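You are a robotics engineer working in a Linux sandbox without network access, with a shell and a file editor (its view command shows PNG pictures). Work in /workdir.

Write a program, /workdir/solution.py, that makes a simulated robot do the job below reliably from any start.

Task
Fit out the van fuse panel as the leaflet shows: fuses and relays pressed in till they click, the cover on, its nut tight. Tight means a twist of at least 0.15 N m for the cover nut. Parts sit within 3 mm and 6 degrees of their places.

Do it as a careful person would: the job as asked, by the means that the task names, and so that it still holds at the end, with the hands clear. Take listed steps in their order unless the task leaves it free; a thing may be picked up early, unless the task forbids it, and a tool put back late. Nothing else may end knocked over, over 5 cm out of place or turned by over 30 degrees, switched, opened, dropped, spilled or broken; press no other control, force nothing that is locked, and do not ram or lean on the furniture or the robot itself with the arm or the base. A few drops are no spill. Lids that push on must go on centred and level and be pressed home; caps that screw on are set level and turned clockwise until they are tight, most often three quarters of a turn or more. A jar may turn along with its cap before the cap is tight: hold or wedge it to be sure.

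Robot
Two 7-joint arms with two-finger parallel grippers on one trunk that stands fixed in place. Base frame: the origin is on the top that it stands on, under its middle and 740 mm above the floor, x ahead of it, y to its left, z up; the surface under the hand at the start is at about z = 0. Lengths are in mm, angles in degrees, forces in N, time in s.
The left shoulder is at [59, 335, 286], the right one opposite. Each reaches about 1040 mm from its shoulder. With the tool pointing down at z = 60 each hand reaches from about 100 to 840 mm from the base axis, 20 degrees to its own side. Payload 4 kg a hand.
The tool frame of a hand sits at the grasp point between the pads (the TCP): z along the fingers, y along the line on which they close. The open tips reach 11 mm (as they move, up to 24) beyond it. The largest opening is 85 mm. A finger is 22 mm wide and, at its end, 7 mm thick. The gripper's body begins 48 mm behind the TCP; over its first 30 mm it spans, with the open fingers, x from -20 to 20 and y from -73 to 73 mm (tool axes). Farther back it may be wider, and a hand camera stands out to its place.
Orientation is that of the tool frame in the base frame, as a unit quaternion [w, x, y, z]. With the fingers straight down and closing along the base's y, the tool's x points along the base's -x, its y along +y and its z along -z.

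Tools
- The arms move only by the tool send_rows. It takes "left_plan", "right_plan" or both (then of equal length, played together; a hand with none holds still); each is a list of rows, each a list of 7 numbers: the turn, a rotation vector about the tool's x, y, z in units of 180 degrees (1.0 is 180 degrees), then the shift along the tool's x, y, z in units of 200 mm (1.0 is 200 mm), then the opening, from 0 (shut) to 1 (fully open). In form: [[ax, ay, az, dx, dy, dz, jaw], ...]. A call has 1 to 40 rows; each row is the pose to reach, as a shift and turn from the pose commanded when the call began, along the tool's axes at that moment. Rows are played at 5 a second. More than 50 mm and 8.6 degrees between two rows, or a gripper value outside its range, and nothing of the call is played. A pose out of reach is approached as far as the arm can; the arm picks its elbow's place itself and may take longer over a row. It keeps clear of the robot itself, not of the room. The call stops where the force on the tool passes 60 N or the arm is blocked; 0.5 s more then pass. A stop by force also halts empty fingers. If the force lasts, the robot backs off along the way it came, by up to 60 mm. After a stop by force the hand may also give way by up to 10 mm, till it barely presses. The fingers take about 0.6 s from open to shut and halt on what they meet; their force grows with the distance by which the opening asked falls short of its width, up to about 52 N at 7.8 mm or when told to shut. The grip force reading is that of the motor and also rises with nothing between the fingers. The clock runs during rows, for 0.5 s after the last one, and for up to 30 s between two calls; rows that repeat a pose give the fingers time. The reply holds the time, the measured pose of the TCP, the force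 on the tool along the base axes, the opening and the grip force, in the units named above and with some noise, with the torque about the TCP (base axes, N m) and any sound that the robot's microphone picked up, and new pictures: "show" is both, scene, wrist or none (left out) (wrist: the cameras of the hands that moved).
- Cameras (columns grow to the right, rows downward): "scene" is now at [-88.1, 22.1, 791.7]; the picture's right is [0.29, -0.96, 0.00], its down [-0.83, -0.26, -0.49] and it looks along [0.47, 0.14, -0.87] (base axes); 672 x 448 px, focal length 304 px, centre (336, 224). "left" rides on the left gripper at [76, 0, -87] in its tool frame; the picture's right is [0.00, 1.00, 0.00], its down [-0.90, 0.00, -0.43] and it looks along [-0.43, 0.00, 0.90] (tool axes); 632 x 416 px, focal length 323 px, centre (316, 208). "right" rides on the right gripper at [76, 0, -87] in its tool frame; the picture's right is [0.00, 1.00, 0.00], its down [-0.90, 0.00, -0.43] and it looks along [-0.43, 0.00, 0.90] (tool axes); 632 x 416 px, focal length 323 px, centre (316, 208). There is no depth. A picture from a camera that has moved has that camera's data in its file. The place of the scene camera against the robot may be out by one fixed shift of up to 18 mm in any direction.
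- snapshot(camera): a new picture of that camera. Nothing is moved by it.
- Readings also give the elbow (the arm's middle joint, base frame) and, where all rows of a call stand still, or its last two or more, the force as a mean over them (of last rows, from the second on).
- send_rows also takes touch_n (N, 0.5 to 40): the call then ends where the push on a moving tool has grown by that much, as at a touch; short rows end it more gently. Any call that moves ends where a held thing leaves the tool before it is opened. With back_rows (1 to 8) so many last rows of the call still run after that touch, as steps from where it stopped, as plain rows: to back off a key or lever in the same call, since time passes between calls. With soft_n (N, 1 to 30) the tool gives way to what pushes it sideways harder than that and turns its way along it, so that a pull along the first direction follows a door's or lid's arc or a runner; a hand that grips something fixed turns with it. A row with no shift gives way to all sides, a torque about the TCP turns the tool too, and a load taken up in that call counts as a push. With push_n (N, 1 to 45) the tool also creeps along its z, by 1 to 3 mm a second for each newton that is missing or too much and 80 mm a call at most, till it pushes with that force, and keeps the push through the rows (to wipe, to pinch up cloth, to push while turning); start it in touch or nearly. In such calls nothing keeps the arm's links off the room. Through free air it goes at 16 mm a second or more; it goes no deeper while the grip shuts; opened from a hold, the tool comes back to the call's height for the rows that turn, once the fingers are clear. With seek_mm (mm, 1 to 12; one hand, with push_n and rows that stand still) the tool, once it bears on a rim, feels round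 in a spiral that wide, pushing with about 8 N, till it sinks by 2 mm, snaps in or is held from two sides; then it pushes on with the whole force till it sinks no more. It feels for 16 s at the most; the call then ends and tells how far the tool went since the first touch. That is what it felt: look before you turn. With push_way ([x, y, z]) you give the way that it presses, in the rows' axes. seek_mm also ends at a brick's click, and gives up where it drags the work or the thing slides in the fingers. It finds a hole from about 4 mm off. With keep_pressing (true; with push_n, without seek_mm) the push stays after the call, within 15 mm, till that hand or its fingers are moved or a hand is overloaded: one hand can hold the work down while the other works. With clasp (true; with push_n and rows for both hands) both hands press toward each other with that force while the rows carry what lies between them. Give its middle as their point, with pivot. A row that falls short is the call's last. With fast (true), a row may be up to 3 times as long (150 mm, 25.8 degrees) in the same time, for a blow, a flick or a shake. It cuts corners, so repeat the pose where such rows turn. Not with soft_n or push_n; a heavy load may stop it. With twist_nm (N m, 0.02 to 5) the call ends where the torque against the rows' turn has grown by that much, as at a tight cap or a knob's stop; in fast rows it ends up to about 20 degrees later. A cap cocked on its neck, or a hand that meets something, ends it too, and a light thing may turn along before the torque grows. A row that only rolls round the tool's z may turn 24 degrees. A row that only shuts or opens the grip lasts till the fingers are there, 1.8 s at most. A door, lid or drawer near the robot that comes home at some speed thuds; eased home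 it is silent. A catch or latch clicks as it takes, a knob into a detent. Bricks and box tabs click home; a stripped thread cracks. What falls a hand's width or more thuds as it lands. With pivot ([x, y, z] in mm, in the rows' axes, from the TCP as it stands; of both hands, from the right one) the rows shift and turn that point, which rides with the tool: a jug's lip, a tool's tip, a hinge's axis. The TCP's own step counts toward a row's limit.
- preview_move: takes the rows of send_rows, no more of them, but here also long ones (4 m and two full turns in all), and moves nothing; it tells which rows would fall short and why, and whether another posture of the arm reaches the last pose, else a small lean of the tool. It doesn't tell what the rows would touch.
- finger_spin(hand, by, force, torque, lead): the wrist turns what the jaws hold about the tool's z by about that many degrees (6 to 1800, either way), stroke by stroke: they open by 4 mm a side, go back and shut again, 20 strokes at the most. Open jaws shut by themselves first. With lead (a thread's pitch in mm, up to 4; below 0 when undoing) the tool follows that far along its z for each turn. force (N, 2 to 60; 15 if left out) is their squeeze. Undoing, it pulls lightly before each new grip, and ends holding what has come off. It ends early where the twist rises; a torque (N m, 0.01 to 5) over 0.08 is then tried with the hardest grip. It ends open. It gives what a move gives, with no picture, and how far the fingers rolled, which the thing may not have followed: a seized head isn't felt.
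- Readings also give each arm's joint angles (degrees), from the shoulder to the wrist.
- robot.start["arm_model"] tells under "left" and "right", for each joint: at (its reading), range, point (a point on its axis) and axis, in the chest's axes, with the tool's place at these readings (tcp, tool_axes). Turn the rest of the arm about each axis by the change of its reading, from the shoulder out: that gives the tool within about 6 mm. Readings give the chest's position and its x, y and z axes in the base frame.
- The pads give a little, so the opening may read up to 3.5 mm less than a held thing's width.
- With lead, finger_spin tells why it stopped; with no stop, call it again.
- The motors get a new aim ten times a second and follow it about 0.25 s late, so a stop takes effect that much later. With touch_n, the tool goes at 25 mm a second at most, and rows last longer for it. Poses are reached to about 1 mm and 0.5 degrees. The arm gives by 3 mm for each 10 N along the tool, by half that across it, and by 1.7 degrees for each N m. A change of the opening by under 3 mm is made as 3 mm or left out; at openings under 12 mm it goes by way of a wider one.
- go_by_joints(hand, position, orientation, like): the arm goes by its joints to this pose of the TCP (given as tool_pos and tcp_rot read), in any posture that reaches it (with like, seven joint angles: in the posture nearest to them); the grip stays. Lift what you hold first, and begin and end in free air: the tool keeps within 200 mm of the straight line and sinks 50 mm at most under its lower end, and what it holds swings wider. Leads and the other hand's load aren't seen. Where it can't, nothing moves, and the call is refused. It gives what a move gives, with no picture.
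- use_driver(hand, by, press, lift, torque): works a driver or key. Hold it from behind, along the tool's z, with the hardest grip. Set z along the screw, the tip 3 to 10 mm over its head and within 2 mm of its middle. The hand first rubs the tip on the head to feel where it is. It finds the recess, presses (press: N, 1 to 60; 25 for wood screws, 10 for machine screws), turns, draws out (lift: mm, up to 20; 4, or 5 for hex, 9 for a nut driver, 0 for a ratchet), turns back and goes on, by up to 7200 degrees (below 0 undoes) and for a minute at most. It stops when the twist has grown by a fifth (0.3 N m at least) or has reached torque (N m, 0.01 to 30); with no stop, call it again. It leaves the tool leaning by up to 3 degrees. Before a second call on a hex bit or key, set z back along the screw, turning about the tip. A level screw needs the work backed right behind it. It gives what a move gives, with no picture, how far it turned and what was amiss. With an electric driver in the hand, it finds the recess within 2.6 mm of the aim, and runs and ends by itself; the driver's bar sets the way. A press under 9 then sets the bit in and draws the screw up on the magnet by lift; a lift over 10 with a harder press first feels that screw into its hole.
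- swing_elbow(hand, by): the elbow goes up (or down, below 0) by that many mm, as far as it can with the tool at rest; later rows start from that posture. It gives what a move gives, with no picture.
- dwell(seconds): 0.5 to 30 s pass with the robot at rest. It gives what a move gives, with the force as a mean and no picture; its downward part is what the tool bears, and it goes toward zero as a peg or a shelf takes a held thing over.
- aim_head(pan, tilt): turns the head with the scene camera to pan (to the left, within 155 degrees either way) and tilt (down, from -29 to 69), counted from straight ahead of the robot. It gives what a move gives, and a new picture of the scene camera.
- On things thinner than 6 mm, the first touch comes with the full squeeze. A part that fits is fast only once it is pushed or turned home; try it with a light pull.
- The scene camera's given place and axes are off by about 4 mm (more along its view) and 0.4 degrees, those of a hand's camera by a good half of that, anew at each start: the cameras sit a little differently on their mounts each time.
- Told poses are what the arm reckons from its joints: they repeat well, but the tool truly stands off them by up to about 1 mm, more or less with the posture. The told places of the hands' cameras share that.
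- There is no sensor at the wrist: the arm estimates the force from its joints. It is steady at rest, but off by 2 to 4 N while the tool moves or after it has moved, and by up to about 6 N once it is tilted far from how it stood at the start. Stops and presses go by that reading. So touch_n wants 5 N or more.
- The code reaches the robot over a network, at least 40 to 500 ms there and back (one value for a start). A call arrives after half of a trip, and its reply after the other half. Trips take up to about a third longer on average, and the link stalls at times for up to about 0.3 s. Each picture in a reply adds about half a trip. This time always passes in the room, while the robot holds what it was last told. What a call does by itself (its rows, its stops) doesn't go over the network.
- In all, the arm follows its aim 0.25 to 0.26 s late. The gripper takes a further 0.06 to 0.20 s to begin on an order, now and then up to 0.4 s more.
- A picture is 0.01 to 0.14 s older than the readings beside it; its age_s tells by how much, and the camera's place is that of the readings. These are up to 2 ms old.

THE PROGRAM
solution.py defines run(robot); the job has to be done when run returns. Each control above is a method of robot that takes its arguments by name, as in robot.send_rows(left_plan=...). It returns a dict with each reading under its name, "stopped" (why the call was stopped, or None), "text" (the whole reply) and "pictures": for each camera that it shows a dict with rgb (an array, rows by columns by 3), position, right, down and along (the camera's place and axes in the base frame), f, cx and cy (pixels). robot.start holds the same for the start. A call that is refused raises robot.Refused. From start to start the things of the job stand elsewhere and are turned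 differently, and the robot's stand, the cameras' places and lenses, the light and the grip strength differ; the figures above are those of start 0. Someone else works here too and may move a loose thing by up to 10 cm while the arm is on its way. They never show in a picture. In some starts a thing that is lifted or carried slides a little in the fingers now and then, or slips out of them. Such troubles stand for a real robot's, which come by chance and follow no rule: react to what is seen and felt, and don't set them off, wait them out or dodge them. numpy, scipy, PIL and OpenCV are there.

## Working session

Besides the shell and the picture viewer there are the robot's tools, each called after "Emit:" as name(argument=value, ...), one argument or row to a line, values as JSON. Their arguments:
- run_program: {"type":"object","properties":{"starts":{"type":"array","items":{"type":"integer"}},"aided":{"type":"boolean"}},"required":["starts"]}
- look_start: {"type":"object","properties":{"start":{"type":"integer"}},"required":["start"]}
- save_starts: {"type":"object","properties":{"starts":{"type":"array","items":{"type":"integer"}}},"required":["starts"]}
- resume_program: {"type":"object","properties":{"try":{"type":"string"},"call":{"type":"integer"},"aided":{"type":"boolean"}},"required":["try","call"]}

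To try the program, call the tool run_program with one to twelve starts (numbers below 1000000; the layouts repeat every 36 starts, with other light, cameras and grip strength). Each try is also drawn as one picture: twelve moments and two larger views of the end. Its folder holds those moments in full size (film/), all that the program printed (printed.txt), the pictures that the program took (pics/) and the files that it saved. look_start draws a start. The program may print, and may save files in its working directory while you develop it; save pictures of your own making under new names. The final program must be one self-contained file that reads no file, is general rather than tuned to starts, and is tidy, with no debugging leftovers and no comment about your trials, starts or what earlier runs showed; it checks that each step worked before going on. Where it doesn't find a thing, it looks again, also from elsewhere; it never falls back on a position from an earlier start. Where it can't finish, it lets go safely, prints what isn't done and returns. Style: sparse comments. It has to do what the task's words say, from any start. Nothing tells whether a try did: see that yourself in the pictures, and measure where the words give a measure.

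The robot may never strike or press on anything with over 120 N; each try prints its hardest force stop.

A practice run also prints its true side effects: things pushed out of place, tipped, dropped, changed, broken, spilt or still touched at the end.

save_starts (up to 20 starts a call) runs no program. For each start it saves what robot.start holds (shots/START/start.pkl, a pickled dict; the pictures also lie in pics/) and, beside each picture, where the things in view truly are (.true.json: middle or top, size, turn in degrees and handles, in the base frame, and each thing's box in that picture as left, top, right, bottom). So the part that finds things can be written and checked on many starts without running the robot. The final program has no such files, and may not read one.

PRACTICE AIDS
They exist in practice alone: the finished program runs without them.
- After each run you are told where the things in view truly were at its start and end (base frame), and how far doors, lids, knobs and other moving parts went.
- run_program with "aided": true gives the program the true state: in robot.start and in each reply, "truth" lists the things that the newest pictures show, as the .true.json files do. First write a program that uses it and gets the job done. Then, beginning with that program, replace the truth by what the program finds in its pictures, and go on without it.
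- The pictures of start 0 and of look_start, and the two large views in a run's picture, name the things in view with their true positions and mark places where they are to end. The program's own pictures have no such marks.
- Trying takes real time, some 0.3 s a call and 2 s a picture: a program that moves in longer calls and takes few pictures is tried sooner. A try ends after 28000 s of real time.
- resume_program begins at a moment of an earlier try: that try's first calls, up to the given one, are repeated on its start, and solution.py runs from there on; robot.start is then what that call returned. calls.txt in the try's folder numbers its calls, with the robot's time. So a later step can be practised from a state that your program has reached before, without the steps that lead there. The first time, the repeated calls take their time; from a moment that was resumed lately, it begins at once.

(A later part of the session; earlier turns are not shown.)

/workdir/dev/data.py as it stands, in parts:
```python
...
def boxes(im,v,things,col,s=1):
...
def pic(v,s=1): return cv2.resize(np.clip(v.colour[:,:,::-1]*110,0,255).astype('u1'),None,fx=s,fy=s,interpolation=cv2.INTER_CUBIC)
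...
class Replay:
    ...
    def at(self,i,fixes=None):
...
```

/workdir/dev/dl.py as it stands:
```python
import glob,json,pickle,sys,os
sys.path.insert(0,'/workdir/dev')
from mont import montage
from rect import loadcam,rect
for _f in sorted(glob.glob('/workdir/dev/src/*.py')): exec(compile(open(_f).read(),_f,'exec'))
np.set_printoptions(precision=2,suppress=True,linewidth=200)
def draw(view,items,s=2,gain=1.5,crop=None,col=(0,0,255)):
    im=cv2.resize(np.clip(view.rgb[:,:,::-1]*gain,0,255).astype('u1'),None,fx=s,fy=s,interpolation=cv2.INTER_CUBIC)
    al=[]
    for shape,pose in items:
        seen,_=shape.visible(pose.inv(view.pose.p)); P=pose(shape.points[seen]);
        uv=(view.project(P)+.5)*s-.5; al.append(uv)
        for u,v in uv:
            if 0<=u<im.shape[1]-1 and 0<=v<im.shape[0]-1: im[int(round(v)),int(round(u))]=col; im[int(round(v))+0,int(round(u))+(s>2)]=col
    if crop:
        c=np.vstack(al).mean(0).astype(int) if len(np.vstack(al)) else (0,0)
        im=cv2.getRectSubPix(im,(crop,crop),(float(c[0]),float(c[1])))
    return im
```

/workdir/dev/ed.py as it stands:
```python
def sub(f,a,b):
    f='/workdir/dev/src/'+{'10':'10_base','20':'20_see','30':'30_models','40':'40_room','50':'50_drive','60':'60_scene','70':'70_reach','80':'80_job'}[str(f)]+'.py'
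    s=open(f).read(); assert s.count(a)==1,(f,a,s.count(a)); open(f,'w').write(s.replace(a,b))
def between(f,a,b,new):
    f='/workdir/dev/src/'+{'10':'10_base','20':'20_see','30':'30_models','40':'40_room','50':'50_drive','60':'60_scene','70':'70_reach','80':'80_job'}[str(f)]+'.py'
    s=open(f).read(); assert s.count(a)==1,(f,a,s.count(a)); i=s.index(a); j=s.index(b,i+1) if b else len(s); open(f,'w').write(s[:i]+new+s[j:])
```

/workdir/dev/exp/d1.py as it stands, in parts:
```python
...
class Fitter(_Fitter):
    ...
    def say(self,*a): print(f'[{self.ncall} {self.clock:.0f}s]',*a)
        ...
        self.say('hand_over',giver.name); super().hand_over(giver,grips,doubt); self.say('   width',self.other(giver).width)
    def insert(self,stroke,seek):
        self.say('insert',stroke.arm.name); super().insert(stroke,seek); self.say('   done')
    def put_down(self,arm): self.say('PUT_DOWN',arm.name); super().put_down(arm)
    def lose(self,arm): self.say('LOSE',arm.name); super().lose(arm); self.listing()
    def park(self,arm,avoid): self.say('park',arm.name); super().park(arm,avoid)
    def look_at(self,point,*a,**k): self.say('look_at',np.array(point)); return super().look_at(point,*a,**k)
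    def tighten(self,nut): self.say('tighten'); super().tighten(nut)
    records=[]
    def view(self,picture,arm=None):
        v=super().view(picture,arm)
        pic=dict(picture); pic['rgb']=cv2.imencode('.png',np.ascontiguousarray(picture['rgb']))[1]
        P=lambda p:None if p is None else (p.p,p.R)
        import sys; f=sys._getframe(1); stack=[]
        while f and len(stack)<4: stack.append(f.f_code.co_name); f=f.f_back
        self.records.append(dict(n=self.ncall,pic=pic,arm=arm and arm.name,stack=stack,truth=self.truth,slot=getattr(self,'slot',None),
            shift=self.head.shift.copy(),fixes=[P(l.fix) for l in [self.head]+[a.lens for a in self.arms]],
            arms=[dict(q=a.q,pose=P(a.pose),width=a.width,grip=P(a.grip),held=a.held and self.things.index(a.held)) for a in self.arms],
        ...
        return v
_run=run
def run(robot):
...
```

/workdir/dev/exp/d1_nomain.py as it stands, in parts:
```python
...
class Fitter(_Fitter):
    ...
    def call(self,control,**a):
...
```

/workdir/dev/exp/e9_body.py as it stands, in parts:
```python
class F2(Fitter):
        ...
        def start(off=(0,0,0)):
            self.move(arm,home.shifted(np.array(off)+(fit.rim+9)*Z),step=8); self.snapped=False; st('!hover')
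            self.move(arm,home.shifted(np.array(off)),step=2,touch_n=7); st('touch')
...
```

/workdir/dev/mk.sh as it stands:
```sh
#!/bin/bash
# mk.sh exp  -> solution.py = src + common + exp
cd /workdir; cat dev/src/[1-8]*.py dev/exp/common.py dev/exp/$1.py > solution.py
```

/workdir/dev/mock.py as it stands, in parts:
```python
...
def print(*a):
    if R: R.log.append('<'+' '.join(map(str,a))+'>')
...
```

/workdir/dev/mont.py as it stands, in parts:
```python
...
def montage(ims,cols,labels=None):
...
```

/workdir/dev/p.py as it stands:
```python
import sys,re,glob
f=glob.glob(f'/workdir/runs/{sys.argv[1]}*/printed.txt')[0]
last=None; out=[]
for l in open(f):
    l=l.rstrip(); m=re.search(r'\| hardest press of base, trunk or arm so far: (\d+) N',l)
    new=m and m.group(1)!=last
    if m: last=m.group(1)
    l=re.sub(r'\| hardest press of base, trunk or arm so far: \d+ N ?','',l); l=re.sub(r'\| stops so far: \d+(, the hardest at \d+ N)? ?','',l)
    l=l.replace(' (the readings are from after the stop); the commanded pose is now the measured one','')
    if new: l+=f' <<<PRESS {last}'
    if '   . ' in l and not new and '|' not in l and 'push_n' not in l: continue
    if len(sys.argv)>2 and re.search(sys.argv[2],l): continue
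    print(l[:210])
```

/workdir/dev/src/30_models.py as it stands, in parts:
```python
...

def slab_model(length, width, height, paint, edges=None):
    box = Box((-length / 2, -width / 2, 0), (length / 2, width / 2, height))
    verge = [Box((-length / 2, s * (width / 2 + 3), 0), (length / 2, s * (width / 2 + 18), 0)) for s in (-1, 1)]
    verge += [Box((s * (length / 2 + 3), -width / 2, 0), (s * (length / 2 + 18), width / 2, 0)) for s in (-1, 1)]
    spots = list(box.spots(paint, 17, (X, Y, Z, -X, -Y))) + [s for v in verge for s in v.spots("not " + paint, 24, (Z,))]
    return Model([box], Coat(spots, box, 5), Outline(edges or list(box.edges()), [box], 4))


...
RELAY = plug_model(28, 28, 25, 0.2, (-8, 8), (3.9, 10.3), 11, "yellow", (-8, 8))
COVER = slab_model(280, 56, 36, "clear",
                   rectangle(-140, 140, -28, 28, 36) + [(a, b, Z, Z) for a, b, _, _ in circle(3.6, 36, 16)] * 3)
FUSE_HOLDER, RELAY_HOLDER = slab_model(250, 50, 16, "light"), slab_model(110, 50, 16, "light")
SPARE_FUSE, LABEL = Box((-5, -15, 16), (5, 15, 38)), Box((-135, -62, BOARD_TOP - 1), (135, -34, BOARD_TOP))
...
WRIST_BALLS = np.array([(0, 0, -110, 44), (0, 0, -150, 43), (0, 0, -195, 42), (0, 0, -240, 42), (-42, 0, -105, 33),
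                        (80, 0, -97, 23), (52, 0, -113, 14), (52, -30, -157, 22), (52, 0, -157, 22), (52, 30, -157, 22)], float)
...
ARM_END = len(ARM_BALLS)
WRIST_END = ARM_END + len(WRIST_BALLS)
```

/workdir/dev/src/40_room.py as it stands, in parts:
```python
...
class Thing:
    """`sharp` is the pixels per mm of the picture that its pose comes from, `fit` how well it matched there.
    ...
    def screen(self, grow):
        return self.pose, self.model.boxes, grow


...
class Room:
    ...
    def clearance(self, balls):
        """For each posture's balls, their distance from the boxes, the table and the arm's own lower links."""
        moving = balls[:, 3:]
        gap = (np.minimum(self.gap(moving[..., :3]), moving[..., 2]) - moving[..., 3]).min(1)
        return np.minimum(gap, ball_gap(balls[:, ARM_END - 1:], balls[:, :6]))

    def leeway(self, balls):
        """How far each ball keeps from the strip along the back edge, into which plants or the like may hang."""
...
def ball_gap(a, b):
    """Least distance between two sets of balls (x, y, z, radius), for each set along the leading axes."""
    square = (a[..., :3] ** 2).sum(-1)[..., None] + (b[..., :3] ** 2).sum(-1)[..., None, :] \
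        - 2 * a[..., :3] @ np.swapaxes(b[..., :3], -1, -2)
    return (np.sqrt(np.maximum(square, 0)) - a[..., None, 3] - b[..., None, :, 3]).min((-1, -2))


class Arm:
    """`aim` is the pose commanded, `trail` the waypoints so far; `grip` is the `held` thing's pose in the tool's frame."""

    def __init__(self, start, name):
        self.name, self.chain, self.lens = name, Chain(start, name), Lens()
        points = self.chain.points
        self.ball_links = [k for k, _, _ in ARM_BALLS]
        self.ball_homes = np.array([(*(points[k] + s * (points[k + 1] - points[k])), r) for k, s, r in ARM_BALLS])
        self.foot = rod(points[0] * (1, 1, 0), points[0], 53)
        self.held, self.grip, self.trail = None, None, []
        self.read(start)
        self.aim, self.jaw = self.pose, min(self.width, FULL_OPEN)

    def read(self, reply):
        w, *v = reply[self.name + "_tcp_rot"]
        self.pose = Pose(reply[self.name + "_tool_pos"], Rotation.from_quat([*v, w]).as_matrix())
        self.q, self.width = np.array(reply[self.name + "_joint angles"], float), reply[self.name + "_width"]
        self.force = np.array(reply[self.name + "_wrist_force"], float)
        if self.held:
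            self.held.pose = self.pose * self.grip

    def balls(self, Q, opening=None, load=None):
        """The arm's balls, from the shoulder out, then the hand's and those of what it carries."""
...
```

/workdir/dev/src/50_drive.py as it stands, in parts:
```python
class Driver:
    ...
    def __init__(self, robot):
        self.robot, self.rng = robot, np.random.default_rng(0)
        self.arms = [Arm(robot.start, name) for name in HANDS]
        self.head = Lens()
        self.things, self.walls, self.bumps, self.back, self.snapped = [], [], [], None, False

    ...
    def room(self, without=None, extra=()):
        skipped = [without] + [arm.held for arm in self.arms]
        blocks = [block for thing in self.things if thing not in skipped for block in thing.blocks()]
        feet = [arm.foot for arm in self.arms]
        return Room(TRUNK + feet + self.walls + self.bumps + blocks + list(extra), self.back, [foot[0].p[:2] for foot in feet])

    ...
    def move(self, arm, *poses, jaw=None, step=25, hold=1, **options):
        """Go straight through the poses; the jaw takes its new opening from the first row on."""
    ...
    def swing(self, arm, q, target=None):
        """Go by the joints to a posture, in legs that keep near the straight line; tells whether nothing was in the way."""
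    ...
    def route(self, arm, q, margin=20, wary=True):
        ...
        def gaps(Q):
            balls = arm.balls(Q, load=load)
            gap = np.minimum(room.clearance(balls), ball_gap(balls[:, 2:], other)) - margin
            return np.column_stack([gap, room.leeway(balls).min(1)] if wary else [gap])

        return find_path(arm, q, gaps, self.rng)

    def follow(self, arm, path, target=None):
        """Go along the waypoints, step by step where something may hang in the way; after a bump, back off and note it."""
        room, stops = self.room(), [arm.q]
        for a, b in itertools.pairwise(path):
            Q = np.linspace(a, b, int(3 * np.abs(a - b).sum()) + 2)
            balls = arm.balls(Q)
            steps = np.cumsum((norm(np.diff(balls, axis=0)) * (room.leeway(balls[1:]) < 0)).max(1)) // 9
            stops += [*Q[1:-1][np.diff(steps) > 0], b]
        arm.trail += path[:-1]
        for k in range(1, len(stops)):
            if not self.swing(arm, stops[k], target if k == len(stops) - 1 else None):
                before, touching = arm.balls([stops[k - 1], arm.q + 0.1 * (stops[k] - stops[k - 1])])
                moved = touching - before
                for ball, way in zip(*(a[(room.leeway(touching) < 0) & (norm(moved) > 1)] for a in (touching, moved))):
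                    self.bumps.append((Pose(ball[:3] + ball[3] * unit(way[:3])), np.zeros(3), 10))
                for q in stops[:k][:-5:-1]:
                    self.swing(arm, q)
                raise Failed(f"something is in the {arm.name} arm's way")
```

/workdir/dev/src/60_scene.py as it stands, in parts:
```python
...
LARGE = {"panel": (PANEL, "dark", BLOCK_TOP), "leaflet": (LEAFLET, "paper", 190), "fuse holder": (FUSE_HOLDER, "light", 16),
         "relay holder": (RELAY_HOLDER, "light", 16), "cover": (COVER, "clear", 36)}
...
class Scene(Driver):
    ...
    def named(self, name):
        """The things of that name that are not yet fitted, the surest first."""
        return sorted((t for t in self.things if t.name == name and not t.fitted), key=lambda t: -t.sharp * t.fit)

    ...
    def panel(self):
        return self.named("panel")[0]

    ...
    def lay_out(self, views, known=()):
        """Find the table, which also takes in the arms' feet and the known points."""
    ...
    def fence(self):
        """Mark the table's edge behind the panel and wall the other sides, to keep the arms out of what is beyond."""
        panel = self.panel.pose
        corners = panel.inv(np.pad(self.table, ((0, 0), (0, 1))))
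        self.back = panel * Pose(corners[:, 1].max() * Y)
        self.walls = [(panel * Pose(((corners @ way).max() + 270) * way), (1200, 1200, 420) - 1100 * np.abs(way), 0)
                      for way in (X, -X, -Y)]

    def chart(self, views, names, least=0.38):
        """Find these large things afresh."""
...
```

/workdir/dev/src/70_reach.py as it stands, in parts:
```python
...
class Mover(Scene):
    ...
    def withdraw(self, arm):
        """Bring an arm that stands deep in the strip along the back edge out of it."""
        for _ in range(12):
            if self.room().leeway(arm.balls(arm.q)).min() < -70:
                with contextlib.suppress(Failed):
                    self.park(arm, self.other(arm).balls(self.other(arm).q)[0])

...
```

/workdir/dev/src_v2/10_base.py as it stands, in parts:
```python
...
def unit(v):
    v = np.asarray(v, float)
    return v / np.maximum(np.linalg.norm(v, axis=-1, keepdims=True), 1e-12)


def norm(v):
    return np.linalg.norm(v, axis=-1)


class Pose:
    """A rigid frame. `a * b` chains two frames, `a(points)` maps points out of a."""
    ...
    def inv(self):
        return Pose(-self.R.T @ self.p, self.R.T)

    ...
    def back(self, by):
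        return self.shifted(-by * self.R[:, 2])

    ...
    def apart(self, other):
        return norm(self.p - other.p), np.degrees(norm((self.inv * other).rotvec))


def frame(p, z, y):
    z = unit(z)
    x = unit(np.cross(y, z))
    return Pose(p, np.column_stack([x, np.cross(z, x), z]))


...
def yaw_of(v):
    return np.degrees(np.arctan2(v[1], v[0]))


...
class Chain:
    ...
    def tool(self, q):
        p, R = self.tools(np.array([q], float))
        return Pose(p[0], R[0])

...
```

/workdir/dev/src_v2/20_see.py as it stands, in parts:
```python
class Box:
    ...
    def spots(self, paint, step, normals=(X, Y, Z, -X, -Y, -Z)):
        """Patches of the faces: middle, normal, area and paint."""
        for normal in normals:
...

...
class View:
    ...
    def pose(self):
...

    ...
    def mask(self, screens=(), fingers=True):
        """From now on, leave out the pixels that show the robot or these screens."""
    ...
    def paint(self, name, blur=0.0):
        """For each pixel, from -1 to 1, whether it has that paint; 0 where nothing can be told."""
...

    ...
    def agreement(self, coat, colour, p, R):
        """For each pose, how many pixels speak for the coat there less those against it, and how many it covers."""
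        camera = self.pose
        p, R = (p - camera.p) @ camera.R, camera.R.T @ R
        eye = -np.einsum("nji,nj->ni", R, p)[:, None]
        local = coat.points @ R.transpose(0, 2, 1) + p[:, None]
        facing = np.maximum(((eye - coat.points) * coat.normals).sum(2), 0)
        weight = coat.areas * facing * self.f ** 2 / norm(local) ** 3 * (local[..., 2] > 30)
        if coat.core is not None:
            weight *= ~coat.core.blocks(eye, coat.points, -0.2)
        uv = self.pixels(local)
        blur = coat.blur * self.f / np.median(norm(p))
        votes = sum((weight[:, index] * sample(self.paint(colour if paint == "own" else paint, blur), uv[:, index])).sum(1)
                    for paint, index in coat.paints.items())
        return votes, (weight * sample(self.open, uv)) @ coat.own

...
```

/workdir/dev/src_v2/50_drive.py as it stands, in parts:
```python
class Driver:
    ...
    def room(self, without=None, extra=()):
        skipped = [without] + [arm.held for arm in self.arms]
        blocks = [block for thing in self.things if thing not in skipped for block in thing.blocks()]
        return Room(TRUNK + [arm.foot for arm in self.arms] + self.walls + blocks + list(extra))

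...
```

View /workdir/view/a.png

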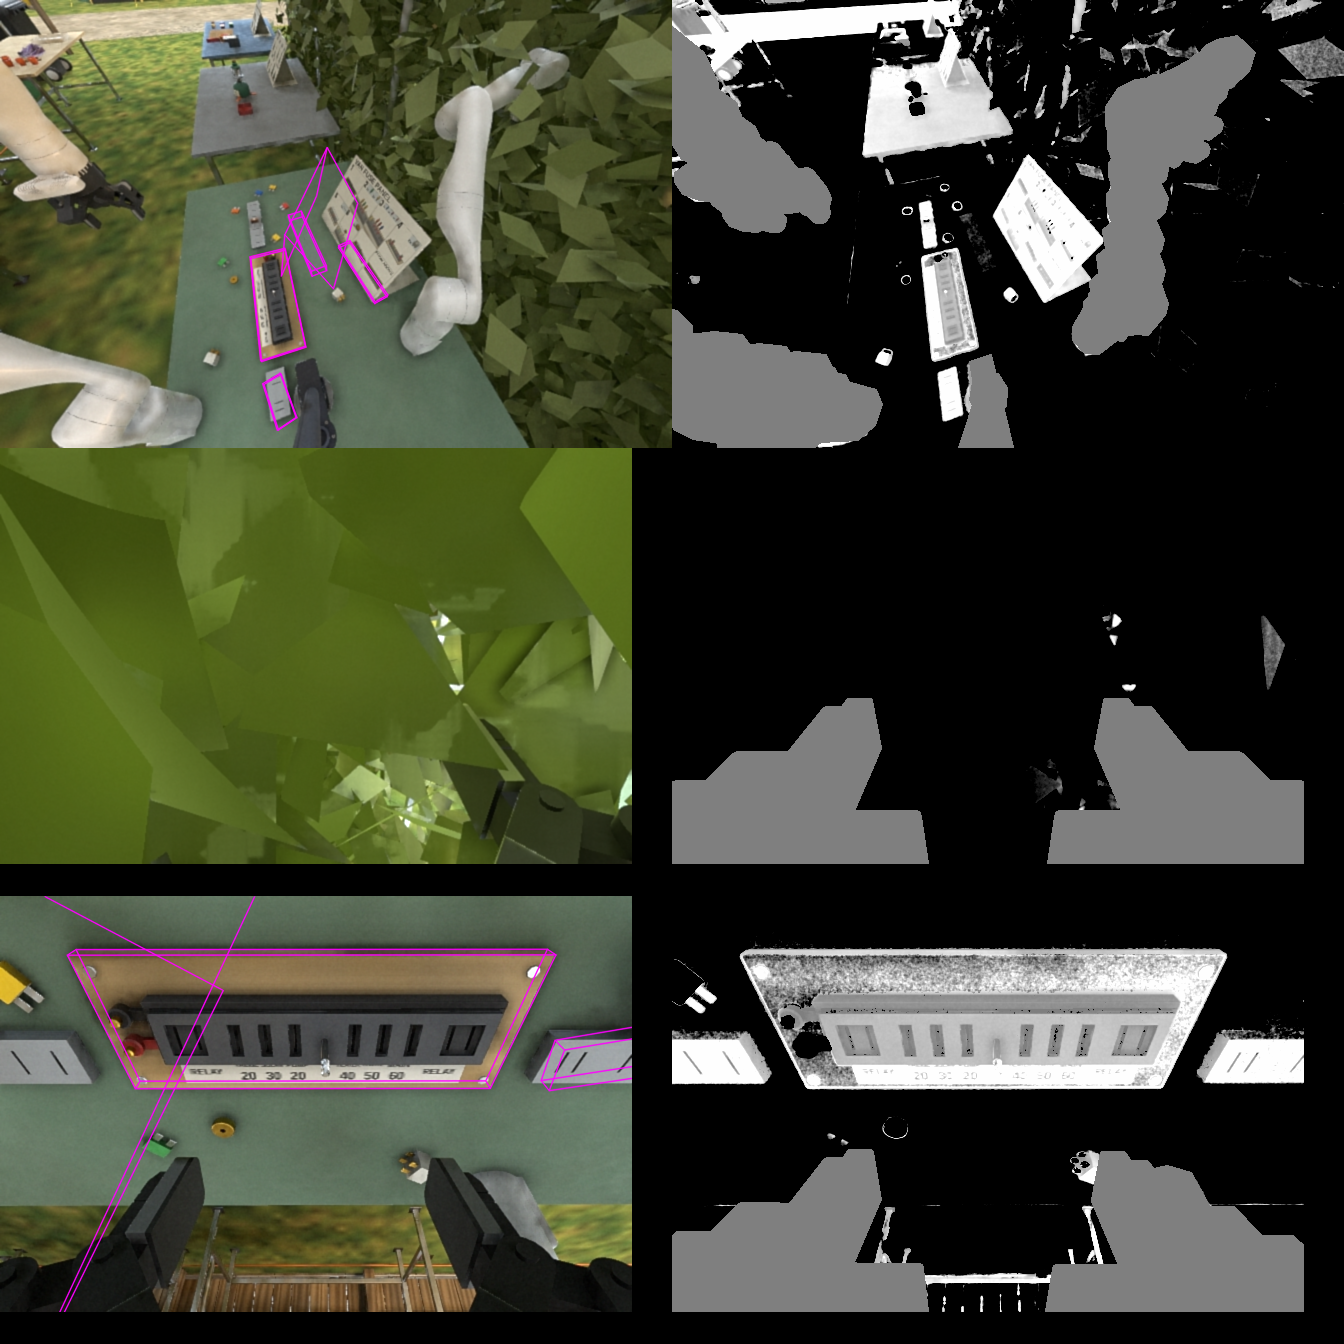

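```bash
cd /workdir/dev && export OMP_NUM_THREADS=1 OPENBLAS_NUM_THREADS=1 && cat > c22.py <<'E'
from data import *
R=Replay('026_start32'); D=R.D
fx=R.rec[9]['fixes']; sh=R.rec[9]['shift']
V=[R.at(i,fx) for i in range(7)]
R.at(9); D.head.shift=sh
P=D.panel.pose
good={'leaflet':Pose(*R.rec[3]['things'][1]['pose']),'relay holder':P*Pose((260,-35,0)),'fuse holder':P*Pose((-350,-35,0))}
for n in good:
    t=D.named(n)[0]
    for v in V: v.mask([D.panel.screen(6)])
    for tag,p in (('found',t.pose),('good',good[n])):
        print(n,tag,p.p,yaw_of(p.R[:,0]).round(),[tuple(int(x[0]) for x in v.agreement(t.model.coat,None,p.p[None],p.R[None])) for v in V])
t=D.named('relay holder')[0]
ims=[boxes(boxes(pic(v),v,[t],(255,0,255)),v,[Thing('a',t.model,good['relay holder'])],(0,255,255)) for v in V[3:6]]
ims2=[cv2.cvtColor(np.uint8(127+127*v.paint('light')),cv2.COLOR_GRAY2BGR) for v in V[3:6]]
cv2.imwrite('/workdir/view/a.png',montage([x for p in zip(ims,ims2) for x in p][2:],2,['']*6))
E
python3 c22.py
```

```text
leaflet found [ 513.58 -162.73    0.  ] -31.0 [(-3328, 5154), (0, 0), (0, 0), (19946, 28932), (-1050, 0), (0, 0), (-3302, 5155)]
leaflet good [ 413.16 -306.7     0.  ] -167.0 [(4992, 7517), (0, 0), (0, 0), (0, 0), (10412, 13002), (-10, 0), (4970, 7517)]
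relay holder found [22.34 87.59  0.  ] 12.0 [(227, 534), (0, 0), (0, 0), (1200, 1878), (0, 0), (747, 1818), (228, 534)]
relay holder good [39.08 88.43  0.82] -180.0 [(496, 539), (0, 0), (0, 0), (937, 2318), (-181, 183), (661, 1838), (498, 539)]
fuse holder found [ 322.59 -251.49    0.  ] 11.0 [(457, 920), (0, 0), (0, 0), (0, 0), (2547, 3986), (0, 0), (438, 920)]
fuse holder good [649.06  92.61  -0.9 ] -180.0 [(382, 542), (825, 2042), (0, 0), (829, 2213), (-178, 181), (0, 0), (371, 542)]
```

View /workdir/view/a.png

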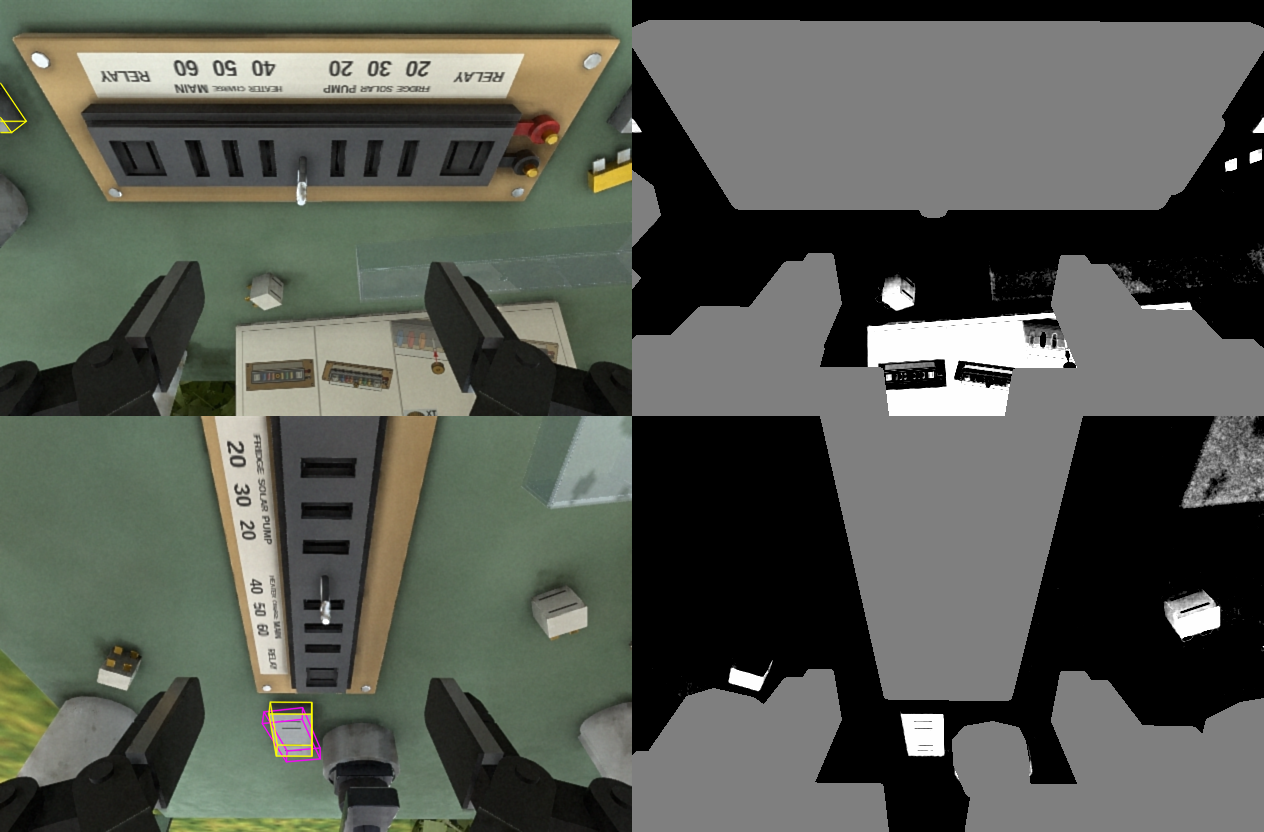

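```bash
cd /workdir/dev && export OMP_NUM_THREADS=1 OPENBLAS_NUM_THREADS=1 && python3 - <<'E'
from ed import *
sub(20,'''        weight = coat.areas * facing * self.f ** 2 / norm(local) ** 3 * (local[..., 2] > 30)
''','''        weight = coat.areas * facing / norm(local) * np.minimum(self.f / norm(local), 3 / coat.blur) ** 2 * (local[..., 2] > 30)
''')
sub(30,'''def slab_model(length, width, height, paint, edges=None):''','''def slab_model(length, width, height, paint, side_paint, edges=None):''')
sub(30,'''    spots = list(box.spots(paint, 17, (X, Y, Z, -X, -Y))) + [s for v in verge for s in v.spots("not " + paint, 24, (Z,))]
''','''    spots = [*box.spots(paint, 17, (Z,)), *box.spots(side_paint, 17, (X, Y, -X, -Y))]
    spots += [spot for strip in verge for spot in strip.spots("not " + paint, 24, (Z,))]
''')
sub(30,'''slab_model(280, 56, 36, "clear",
''','''slab_model(280, 56, 36, "clear", "clear",
''')
sub(30,'''slab_model(250, 50, 16, "light"), slab_model(110, 50, 16, "light")''','''(slab_model(length, 50, 16, "light", "grey") for length in (250, 110))''')
s=open('exp/d1.py').read()
s=s.replace("    records=[]\n","""    def swing(self,arm,q,target=None):
        q0=arm.q; ok=super().swing(arm,q,target)
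        if not ok: self.say('BUMP',arm.name,'from',q0,'to',q,'at',arm.q,arm.pose.apart(target or arm.chain.tool(q)),self.back and self.panel.pose.inv(arm.balls(arm.q)[0,[8,14,18],:3]).round().tolist())
        return ok
    records=[]
""")
open('exp/d1.py','w').write(s); open('exp/d1_nomain.py','w').write(s[:s.index('_run=run')])
E
cat > c22.py <<'E'
from data import *
for run in sys.argv[1:]:
    R=Replay(run); D=R.D
    n=[i for i,r in enumerate(R.rec) if 'survey' in r['stack'] or 'look_over' in r['stack'] and i<10][-1]+1
    fx=R.rec[n]['fixes']; sh=R.rec[n]['shift']
    V=[R.at(i,fx) for i in range(n)]
    R.at(n); D.head.shift=sh; D.things=[D.panel]; D.lay_out(V); D.chart(V,list(LARGE)[1:])
    print(run,n,[(t.name,D.panel.pose.inv(t.pose.p)[:2].round(1).tolist(),float((yaw_of(D.panel.pose.R.T@t.pose.R[:,0])+90)%180-90).__round__(1),round(float(t.fit),2)) for t in D.things[1:]])
E
python3 c22.py 026_start32 026_start1 021_start22 021_start1
cat > exp/e10_body.py <<'E'

def run(robot):
    D=Fitter(robot)
    V=[D.view(robot.start['pictures']['scene'])]; D.lay_out(V); D.chart(V,LARGE); D.fence()
    a=D.arms[1]
    for k in range(3):
        q=a.q+(1,0,0,0,0,0,0) if k==0 else a.q+(0,-0.5,0,0.5,0,0,0)
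        print(a.q,a.pose.p,a.chain.tool(a.q).p,a.chain.tool(q).p); D.swing(a,q); print(a.q,a.pose.p)
E
cat exp/d1_nomain.py exp/e10_body.py > exp/e10.py && ./mk.sh e10
```

```text
026_start32 7 [('leaflet', [-112.3, 372.1], 12.5, 0.7), ('fuse holder', [-354.1, -34.2], 0.6, 0.66), ('relay holder', [260.2, -35.4], 0.0, 0.71), ('cover', [-191.0, 147.3], 8.4, 0.44)]
026_start1 10 [('leaflet', [-23.9, 341.2], -9.2, 0.84), ('fuse holder', [-349.2, -35.6], -0.0, 0.69), ('relay holder', [258.9, -34.5], -0.4, 0.63), ('cover', [125.9, 141.1], -0.1, 0.59)]
021_start22 10 [('leaflet', [77.9, 394.4], -1.2, 0.74), ('relay holder', [257.4, -23.3], -1.2, 0.68), ('cover', [82.6, 177.7], -0.5, 0.66)]
021_start1 10 [('leaflet', [-25.1, 342.1], -8.4, 0.79), ('fuse holder', [-345.4, -29.9], 0.3, 0.51), ('relay holder', [255.3, -38.2], -1.3, 0.63), ('cover', [132.5, 141.2], -0.6, 0.62)]
```

Emit:
run_program(
  starts=[32],
  aided=true,
)

```text
start 32: the program ran to its end; ended at 4 s after 3 calls; force stops 0; side effects: none; picture: runs/027_start32/film.png
truly, at the start (base frame, mm): fuse cover middle [493.0, -84.0, 18.0], turned 7.0 degrees; yellow fuse middle [848.0, -4.0, 5.0], turned 152.0 degrees; green fuse middle [499.0, 222.0, 5.0], turned -135.0 degrees; yellow fuse middle [552.0, 25.0, 5.0], turned 122.0 degrees; orange fuse middle [756.0, 166.0, 5.0], turned -21.0 degrees; red fuse middle [715.0, -38.0, 5.0], turned 110.0 degrees; blue fuse middle [832.0, 62.0, 5.0], turned 143.0 degrees; plug-in relay middle [249.0, -144.0, 14.0], turned -150.0 degrees; plug-in relay middle [179.0, 254.0, 14.0], turned -30.0 degrees; cover nut middle [413.0, 187.0, 7.0], turned -80.0 degrees
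truly, at the end (base frame, mm): fuse cover middle [493.0, -84.0, 18.0], turned 7.0 degrees; yellow fuse middle [848.0, -4.0, 5.0], turned 152.0 degrees; green fuse middle [499.0, 222.0, 5.0], turned -135.0 degrees; yellow fuse middle [552.0, 25.0, 5.0], turned 122.0 degrees; orange fuse middle [756.0, 166.0, 5.0], turned -21.0 degrees; red fuse middle [715.0, -38.0, 5.0], turned 110.0 degrees; blue fuse middle [832.0, 62.0, 5.0], turned 143.0 degrees; plug-in relay middle [249.0, -144.0, 14.0], turned -150.0 degrees; plug-in relay middle [179.0, 254.0, 14.0], turned -30.0 degrees; cover nut middle [413.0, 187.0, 7.0], turned -80.0 degrees
[ -24.4   55.9   71.2   51.1  -52.5   98.7 -107.3] [ 474.7 -777.6  247.4] [ 474.31 -778.09  247.58] [ 482.07 -770.79  247.58]
[1 2s] BUMP right from [ -24.4   55.9   71.2   51.1  -52.5   98.7 -107.3] to [ -23.4   55.9   71.2   51.1  -52.5   98.7 -107.3] at [ -24.7   55.    68.2   50.8  -50.    97.6 -108.8] (np.float64(7.692037970884962), np.float64(1.1355460605173635)) [[-84.0, 550.0, 522.0], [-193.0, 843.0, 557.0], [-193.0, 843.0, 488.0]]
[ -24.7   55.    68.2   50.8  -50.    97.6 -108.8] [ 476.6 -776.2  247.4]
[ -24.7   55.    68.2   50.8  -50.    97.6 -108.8] [ 476.6 -776.2  247.4] [ 476.63 -776.84  247.78] [ 474.71 -776.13  250.96]
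[ -25.1   54.8   67.9   50.8  -50.2   98.  -109.1] [ 475.3 -775.8  248.9]
[ -25.1   54.8   67.9   50.8  -50.2   98.  -109.1] [ 475.3 -775.8  248.9] [ 475.34 -776.    248.84] [ 473.43 -775.27  252.02]
[ -25.5   54.5   67.8   50.5  -50.3   98.5 -109.5] [ 473.8 -775.6  252.6]
```

```bash
cd /workdir/dev && cat > exp/e10_body.py <<'E'

def run(robot):
    D=Fitter(robot)
    V=[D.view(robot.start['pictures']['scene'])]; D.lay_out(V); D.chart(V,LARGE); D.fence()
    a=D.arms[1]
    def go(a,q):
        pose=a.chain.tool(q); x,y,z,w=Rotation.from_matrix(pose.R).as_quat().tolist(); q0=a.q; t=D.clock
        r=D.call("go_by_joints",hand=a.name,position=pose.p.tolist(),orientation=[w,x,y,z],like=q.tolist())
        print(a.name,'asked',q-q0,'got',a.q-q0,'off',a.pose.p-pose.p,a.force,D.clock-t); return r
    r=D.call('dwell',seconds=2); print(a.q,a.force)
    for k in range(3): go(D.arms[0],D.arms[0].q+(1,0,0,0,0,0,0))
    r=D.call('dwell',seconds=2); print(D.arms[0].q)
    q=a.q
    for k in range(1,9): r=go(a,q+np.array((0,-0.8,-0.3,0.8,0,0,0))*k)
    print(r['text'])
E
cat exp/d1_nomain.py exp/e10_body.py > exp/e10.py && ./mk.sh e10
```

```text
(no output)
```

Emit:
run_program(
  starts=[32],
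  aided=true,
)

```text
start 32: the program ran to its end; ended at 17 s after 13 calls; force stops 0; side effects: strays is still touched; picture: runs/028_start32/film.png
truly, at the start (base frame, mm): fuse cover middle [493.0, -84.0, 18.0], turned 7.0 degrees; yellow fuse middle [848.0, -4.0, 5.0], turned 152.0 degrees; green fuse middle [499.0, 222.0, 5.0], turned -135.0 degrees; yellow fuse middle [552.0, 25.0, 5.0], turned 122.0 degrees; orange fuse middle [756.0, 166.0, 5.0], turned -21.0 degrees; red fuse middle [715.0, -38.0, 5.0], turned 110.0 degrees; blue fuse middle [832.0, 62.0, 5.0], turned 143.0 degrees; plug-in relay middle [249.0, -144.0, 14.0], turned -150.0 degrees; plug-in relay middle [179.0, 254.0, 14.0], turned -30.0 degrees; cover nut middle [413.0, 187.0, 7.0], turned -80.0 degrees
truly, at the end (base frame, mm): fuse cover middle [493.0, -84.0, 18.0], turned 7.0 degrees; yellow fuse middle [848.0, -4.0, 5.0], turned 152.0 degrees; green fuse middle [499.0, 222.0, 5.0], turned -135.0 degrees; yellow fuse middle [552.0, 25.0, 5.0], turned 122.0 degrees; orange fuse middle [756.0, 166.0, 5.0], turned -21.0 degrees; red fuse middle [715.0, -38.0, 5.0], turned 110.0 degrees; blue fuse middle [832.0, 62.0, 5.0], turned 143.0 degrees; plug-in relay middle [249.0, -144.0, 14.0], turned -150.0 degrees; plug-in relay middle [179.0, 254.0, 14.0], turned -30.0 degrees; cover nut middle [413.0, 187.0, 7.0], turned -80.0 degrees
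[ -24.4   55.9   71.2   51.1  -52.5   98.7 -107.2] [0.1 0.6 0. ]
left asked [1. 0. 0. 0. 0. 0. 0.] got [ 0.9  0.1  0.1  0.1 -0.1 -0.1 -0.1] off [ 0.03  0.37 -0.51] [-1.4 -0.1  1.1] 0.8999999999999999
left asked [1. 0. 0. 0. 0. 0. 0.] got [ 0.8  0.2  0.   0.1 -0.2 -0.2 -0.1] off [-0.19 -0.15 -0.09] [-0.9 -2.4  0.8] 1.0
left asked [1. 0. 0. 0. 0. 0. 0.] got [ 1.   0.1  0.1  0.1 -0.1 -0.1  0. ] off [-0.16 -0.12 -0.45] [ 0.5 -1.5 -0.3] 0.9000000000000004
[123.9 -38.6  74.9  88.9  37.7 100.2 137.4]
right asked [ 0.  -0.8 -0.3  0.8  0.   0.   0. ] got [-0.5 -1.7 -3.   0.6  2.2 -1.  -1. ] off [-0.46 -0.35  0.51] [-0.4 -1.9 -1.3] 1.0
right asked [ 0.5  0.1  2.4  1.  -2.2  1.   1. ] got [-0.7 -0.2 -0.5  0.  -0.5  0.4  0. ] off [ 0.7  -2.37 -3.05] [ 4.5 -9.8 -3.6] 1.0
right asked [ 1.2 -0.5  2.6  1.8 -1.7  0.6  1. ] got [-0.4 -0.3 -0.3  0.1 -0.2  0.3  0.2] off [ 0.75 -4.65 -5.95] [  9.8 -15.8  -7.3] 0.9000000000000004
right asked [ 1.6 -1.   2.6  2.5 -1.5  0.3  0.8] got [-0.6 -0.3 -0.5  0.1 -0.4  0.4  0.1] off [ 1.1  -7.01 -8.49] [ 12.7 -22.6 -11.7] 0.9000000000000004
right asked [ 2.2 -1.5  2.8  3.2 -1.1 -0.1  0.7] got [-0.8  0.  -0.5 -0.6 -0.5  0.8 -0.3] off [  2.24  -9.53 -11.38] [ 17.3 -28.2 -16.8] 1.0
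right asked [ 3.  -2.3  3.   4.6 -0.6 -0.9  1. ] got [ 0.  -0.5 -0.1  0.9 -0.1 -0.5  0.1] off [  2.37 -12.03 -14.22] [ 16.6 -30.1 -21. ] 1.0
right asked [ 3.  -2.6  2.8  4.5 -0.5 -0.4  0.9] got [-0.1 -0.7 -0.2  1.5 -0.5 -0.7  0.1] off [  2.4  -14.49 -16.81] [ 15.7 -28.2 -22.4] 0.9000000000000004
right asked [ 3.1 -2.7  2.7  3.8  0.   0.3  0.8] got [-0.1 -0.3 -0.1  0.4  0.   0.   0. ] off [  2.82 -17.53 -19.15] [ 15.5 -29.4 -22.8] 1.0
clock: 16.8
left_tool_pos: [426.2, 315.5, 368.6]
left_tcp_rot: [0.0, 0.022, 1.0, 0.0]
left_wrist_force: [0.7, -1.6, -0.4]
left_torque: [0.32, 0.18, -0.02]
left_width: 85.2
left_finger_force: 0.0
left_joint angles: [123.9, -38.6, 74.9, 88.9, 37.7, 100.2, 137.4]
left_elbow: [212.0, 537.9, 618.0]
right_tool_pos: [464.0, -774.1, 260.6]
right_tcp_rot: [0.046, 0.025, 0.998, 0.036]
right_wrist_force: [15.5, -29.4, -22.8]
right_torque: [1.26, 0.6, 0.36]
right_width: 85.6
right_finger_force: 1.0
right_joint angles: [-27.6, 51.9, 66.0, 54.1, -52.5, 98.4, -108.0]
right_elbow: [352.0, -493.1, 540.9]
chest position: [0.0, -0.4, 285.7]
chest axes: [[1.0, 0.0, -0.0004], [0.0, 1.0, 0.0008], [0.0004, -0.0008, 1.0]]
head pan, tilt: [-17.0, 50.6]
```

```bash
cd /workdir/dev && export OMP_NUM_THREADS=1 OPENBLAS_NUM_THREADS=1 && python3 - <<'E'
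from ed import *
sub(50,'self.things, self.walls, self.bumps, self.back, self.snapped = [], [], [], None, False','self.things, self.walls, self.back, self.snapped = [], [], None, False')
sub(50,'self.walls + self.bumps + blocks','self.walls + blocks')
sub(40,'''    """`aim` is the pose commanded, `trail` the waypoints so far; `grip` is the `held` thing's pose in the tool's frame."""
''','''    """`aim` is the pose commanded, `trail` the waypoints so far; `grip` is the `held` thing's pose in the tool's frame.

    Each of the `bumps` holds, for each ball, a place that it had better keep away from.
    """
''')
sub(40,'''        self.held, self.grip, self.trail = None, None, []
''','''        self.held, self.grip, self.trail, self.bumps = None, None, [], np.zeros((0, WRIST_END, 3))
''')
sub(50,'''            gap = np.minimum(room.clearance(balls), ball_gap(balls[:, 2:], other)) - margin
            return np.column_stack([gap, room.leeway(balls).min(1)] if wary else [gap])
''','''            gap = np.minimum(room.clearance(balls), ball_gap(balls[:, 2:], other)) - margin
            bump = norm(balls[:, None, :WRIST_END, :3] - arm.bumps).min((1, 2), initial=1e3) - BUMP
            return np.column_stack([gap, bump] + wary * [room.leeway(balls).min(1)])
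''')
between(50,'                before, touching = arm.balls','                for q in stops','''                before, aimed, touching = arm.balls([stops[k - 1], stops[k], arm.q])[:, :WRIST_END]
                ahead = unit(-arm.force if norm(arm.force) > 6 else (aimed - before)[:, :3])
                suspect = (room.leeway(touching) < 0) & (norm(aimed - before) > 2)
                arm.bumps = np.r_[arm.bumps, [np.where(suspect[:, None], touching[:, :3] + BUMP * ahead, np.inf)]]
''')
sub(30,'''WRIST_END = ARM_END + len(WRIST_BALLS)
''','''WRIST_END = ARM_END + len(WRIST_BALLS)
BUMP = 40  # the radius reckoned for an unseen thing that an arm has met
''')
E
cat > exp/e10_body.py <<'E'

def run(robot):
    D=Fitter(robot)
    V=[D.view(robot.start['pictures']['scene'])]; D.lay_out(V); D.chart(V,LARGE); D.fence()
    a=D.arms[1]
    for k in range(4):
        D.move(a,a.aim.back(30),step=5,touch_n=8); print(a.pose.p,a.force,a.q)
    D.withdraw(a); print(a.pose.p,a.q,D.room().leeway(a.balls(a.q)).min())
E
cat exp/d1_nomain.py exp/e10_body.py > exp/e10.py && ./mk.sh e10
```

```text
(no output)
```

Emit:
run_program(
  starts=[32],
  aided=true,
)

```text
start 32: the program ran to its end; ended at 65 s after 42 calls; force stops 0; side effects: none; picture: runs/029_start32/film.png
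truly, at the start (base frame, mm): fuse cover middle [493.0, -84.0, 18.0], turned 7.0 degrees; yellow fuse middle [848.0, -4.0, 5.0], turned 152.0 degrees; green fuse middle [499.0, 222.0, 5.0], turned -135.0 degrees; yellow fuse middle [552.0, 25.0, 5.0], turned 122.0 degrees; orange fuse middle [756.0, 166.0, 5.0], turned -21.0 degrees; red fuse middle [715.0, -38.0, 5.0], turned 110.0 degrees; blue fuse middle [832.0, 62.0, 5.0], turned 143.0 degrees; plug-in relay middle [249.0, -144.0, 14.0], turned -150.0 degrees; plug-in relay middle [179.0, 254.0, 14.0], turned -30.0 degrees; cover nut middle [413.0, 187.0, 7.0], turned -80.0 degrees
truly, at the end (base frame, mm): fuse cover middle [493.0, -84.0, 18.0], turned 7.0 degrees; yellow fuse middle [848.0, -4.0, 5.0], turned 152.0 degrees; green fuse middle [499.0, 222.0, 5.0], turned -135.0 degrees; yellow fuse middle [552.0, 25.0, 5.0], turned 122.0 degrees; orange fuse middle [756.0, 166.0, 5.0], turned -21.0 degrees; red fuse middle [715.0, -38.0, 5.0], turned 110.0 degrees; blue fuse middle [832.0, 62.0, 5.0], turned 143.0 degrees; plug-in relay middle [249.0, -144.0, 14.0], turned -150.0 degrees; plug-in relay middle [179.0, 254.0, 14.0], turned -30.0 degrees; cover nut middle [413.0, 187.0, 7.0], turned -80.0 degrees
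dest press of base, trunk or arm so far: 68 N | stops so far: 1
[35 50s] BUMP right from [ -32.    50.7   55.4   33.7  -47.3  102.8 -109.2] to [ -32.17   50.96   57.56   34.12  -48.95  102.87 -108.82] at [ -32.6   50.5   55.4   34.3  -47.4  102.1 -109.1] (np.float64(0.6398722925267192), np.float64(0.2513256653678138)) [[-44.0, 580.0, 549.0], [-197.0, 842.0, 633.0], [-205.0, 843.0, 564.0]]
[36 51s]    . go_by_joints right {} p [ 523.7 -774.2  325.5] F [ 0.1 -1.9  3.2] w 85.2 | hardest press of base, trunk or arm so far: 68 N | stops so far: 1
[37 52s]    . go_by_joints right {} p [ 528.7 -767.2  326.1] F [ 0.3 -1.6 -0.1] w 85.2 | hardest press of base, trunk or arm so far: 68 N | stops so far: 1
[38 53s]    . go_by_joints right {} p [ 533.6 -761.1  325.6] F [-0.3 -1.5  2.2] w 85.2 | hardest press of base, trunk or arm so far: 68 N | stops so far: 1
[38 53s] park right
[39 62s]    . go_by_joints right {} p [ 532.3 -767.8  321.2] F [ 1.8 -0.1  0.9] w 85.2 | hardest press of base, trunk or arm so far: 68 N | stops so far: 1
[40 63s]    . go_by_joints right {} p [ 532.9 -773.   317. ] F [ 2.  -1.  -0.1] w 85.2 | the right upper arm leant on something, up to 41 N | hardest press of base, trunk or arm so far: 68 N | stops so far: 1
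[40 63s] BUMP right from [ -32.5   52.1   54.4   30.5  -47.4  104.6 -111. ] to [ -32.89   52.65   54.7    30.52  -47.47  103.86 -111.43] at [ -32.7   52.5   54.4   30.5  -47.3  103.8 -111.3] (np.float64(3.4516137421159883), np.float64(0.42772404641743117)) [[-52.0, 585.0, 538.0], [-218.0, 837.0, 625.0], [-225.0, 837.0, 556.0]]
[41 64s]    . go_by_joints right {} p [ 533.  -767.8  321. ] F [ 1.  -3.1 -0.1] w 85.2 | the right upper arm leant on something, up to 53 N | hardest press of base, trunk or arm so far: 68 N | stops so far: 1
[41 64s] BUMP right from [ -32.7   52.5   54.4   30.5  -47.3  103.8 -111.3] to [ -32.26   52.04   54.65   30.83  -47.27  104.36 -111.09] at [ -32.    51.9   54.4   31.2  -46.9  103.9 -111. ] (np.float64(0.6415400913038668), np.float64(0.2687348021000543)) [[-52.0, 580.0, 541.0], [-218.0, 832.0, 629.0], [-225.0, 832.0, 559.0]]
[42 65s]    . go_by_joints right {} p [ 533.4 -761.5  325.8] F [ 1.  -2.5 -0.6] w 85.2 | hardest press of base, trunk or arm so far: 68 N | stops so far: 1
[42 65s] park right
[42 65s] park right
[42 65s] park right
[42 65s] park right
[42 65s] park right
[42 65s] park right
[42 65s] park right
[ 533.4 -761.5  325.8] [ -31.8   51.4   54.2   31.3  -46.9  104.5 -110.9] -568.5393358443857
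```

```bash
cd /workdir; python3 dev/p.py 029_start32 'width' | uniq | sed -e 's/from \[.*(np.float64/(/' -e 's/np.float64//' | cut -c1-190 | head -50; grep -o "hardest press[^|]*" runs/029_start32/printed.txt | uniq
```

```text
[ 474.3 -778.3  277.5] [-0.8 -0.1 -1.9] [ -26.3   54.5   70.7   46.   -51.9  102.5 -109.5]
[ 474.2 -778.1  308.1] [ 1.3 -0.5 -2.2] [ -28.7   53.2   69.9   39.7  -51.9  106.9 -112.3]
[ 474.4 -778.7  338. ] [-0.5 -1.9  0.5] [ -32.3   52.6   68.4   31.4  -52.7  111.8 -116. ]
[4 10s]    . send_rows right {'touch_n': 8} p [ 482.  -762.2  341.1] F [ 1.9 -1.8  1.4] w 85.2 | the right upper arm leant on something, up to 69 N | stopped in row 3 (right hand): the arm w
[ 482.  -762.2  341.1] [ 1.9 -1.8  1.4] [ -29.4   51.6   68.7   33.8  -51.4  111.2 -115.9]
[4 10s] park right
[6 12s] BUMP right ((5.468890
[8 14s] park right
[13 19s] BUMP right ((6.25663
[17 23s] park right
[28 36s] BUMP right ((10.0872
[29 37s] BUMP right ((5.19833
[32 40s] park right
[35 50s]    . go_by_joints right {} p [ 518.7 -781.2  325.7] F [ 1.3 -0.6  3.6] w 85.2 | the right upper arm leant on something, up to 5 N 
[35 50s] BUMP right ((0.63987
[38 53s] park right
[40 63s]    . go_by_joints right {} p [ 532.9 -773.   317. ] F [ 2.  -1.  -0.1] w 85.2 | the right upper arm leant on something, up to 41 N 
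[40 63s] BUMP right ((3.45161
[41 64s]    . go_by_joints right {} p [ 533.  -767.8  321. ] F [ 1.  -3.1 -0.1] w 85.2 | the right upper arm leant on something, up to 53 N 
[41 64s] BUMP right ((0.64154
[42 65s] park right
[ 533.4 -761.5  325.8] [ -31.8   51.4   54.2   31.3  -46.9  104.5 -110.9] -568.5393358443857
hardest press of base, trunk or arm so far: 68 N 
```

```bash
cd /workdir; python3 -c "
import cv2,glob
fs=sorted(glob.glob('runs/029_start32/film/*.png')); print(fs,cv2.imread(fs[0]).shape)
import numpy as np
a=cv2.imread(fs[0]); b=cv2.imread(fs[-1]); h,w=a.shape[:2]
im=np.hstack([cv2.resize(x[:h*2//3,w//2:],None,fx=2,fy=2,interpolation=cv2.INTER_CUBIC) for x in (a,b)])
cv2.imwrite('view/a.png',np.clip(im*1.5,0,255).astype('u1'))"
```

```text
['runs/029_start32/film/00_0s.png', 'runs/029_start32/film/01_5s.png', 'runs/029_start32/film/02_11s.png', 'runs/029_start32/film/03_16s.png', 'runs/029_start32/film/04_22s.png', 'runs/029_start32/film/05_28s.png', 'runs/029_start32/film/06_28s.png', 'runs/029_start32/film/07_34s.png', 'runs/029_start32/film/08_40s.png', 'runs/029_start32/film/09_49s.png', 'runs/029_start32/film/10_62s.png', 'runs/029_start32/film/11_65s.png'] (400, 640, 3)
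```

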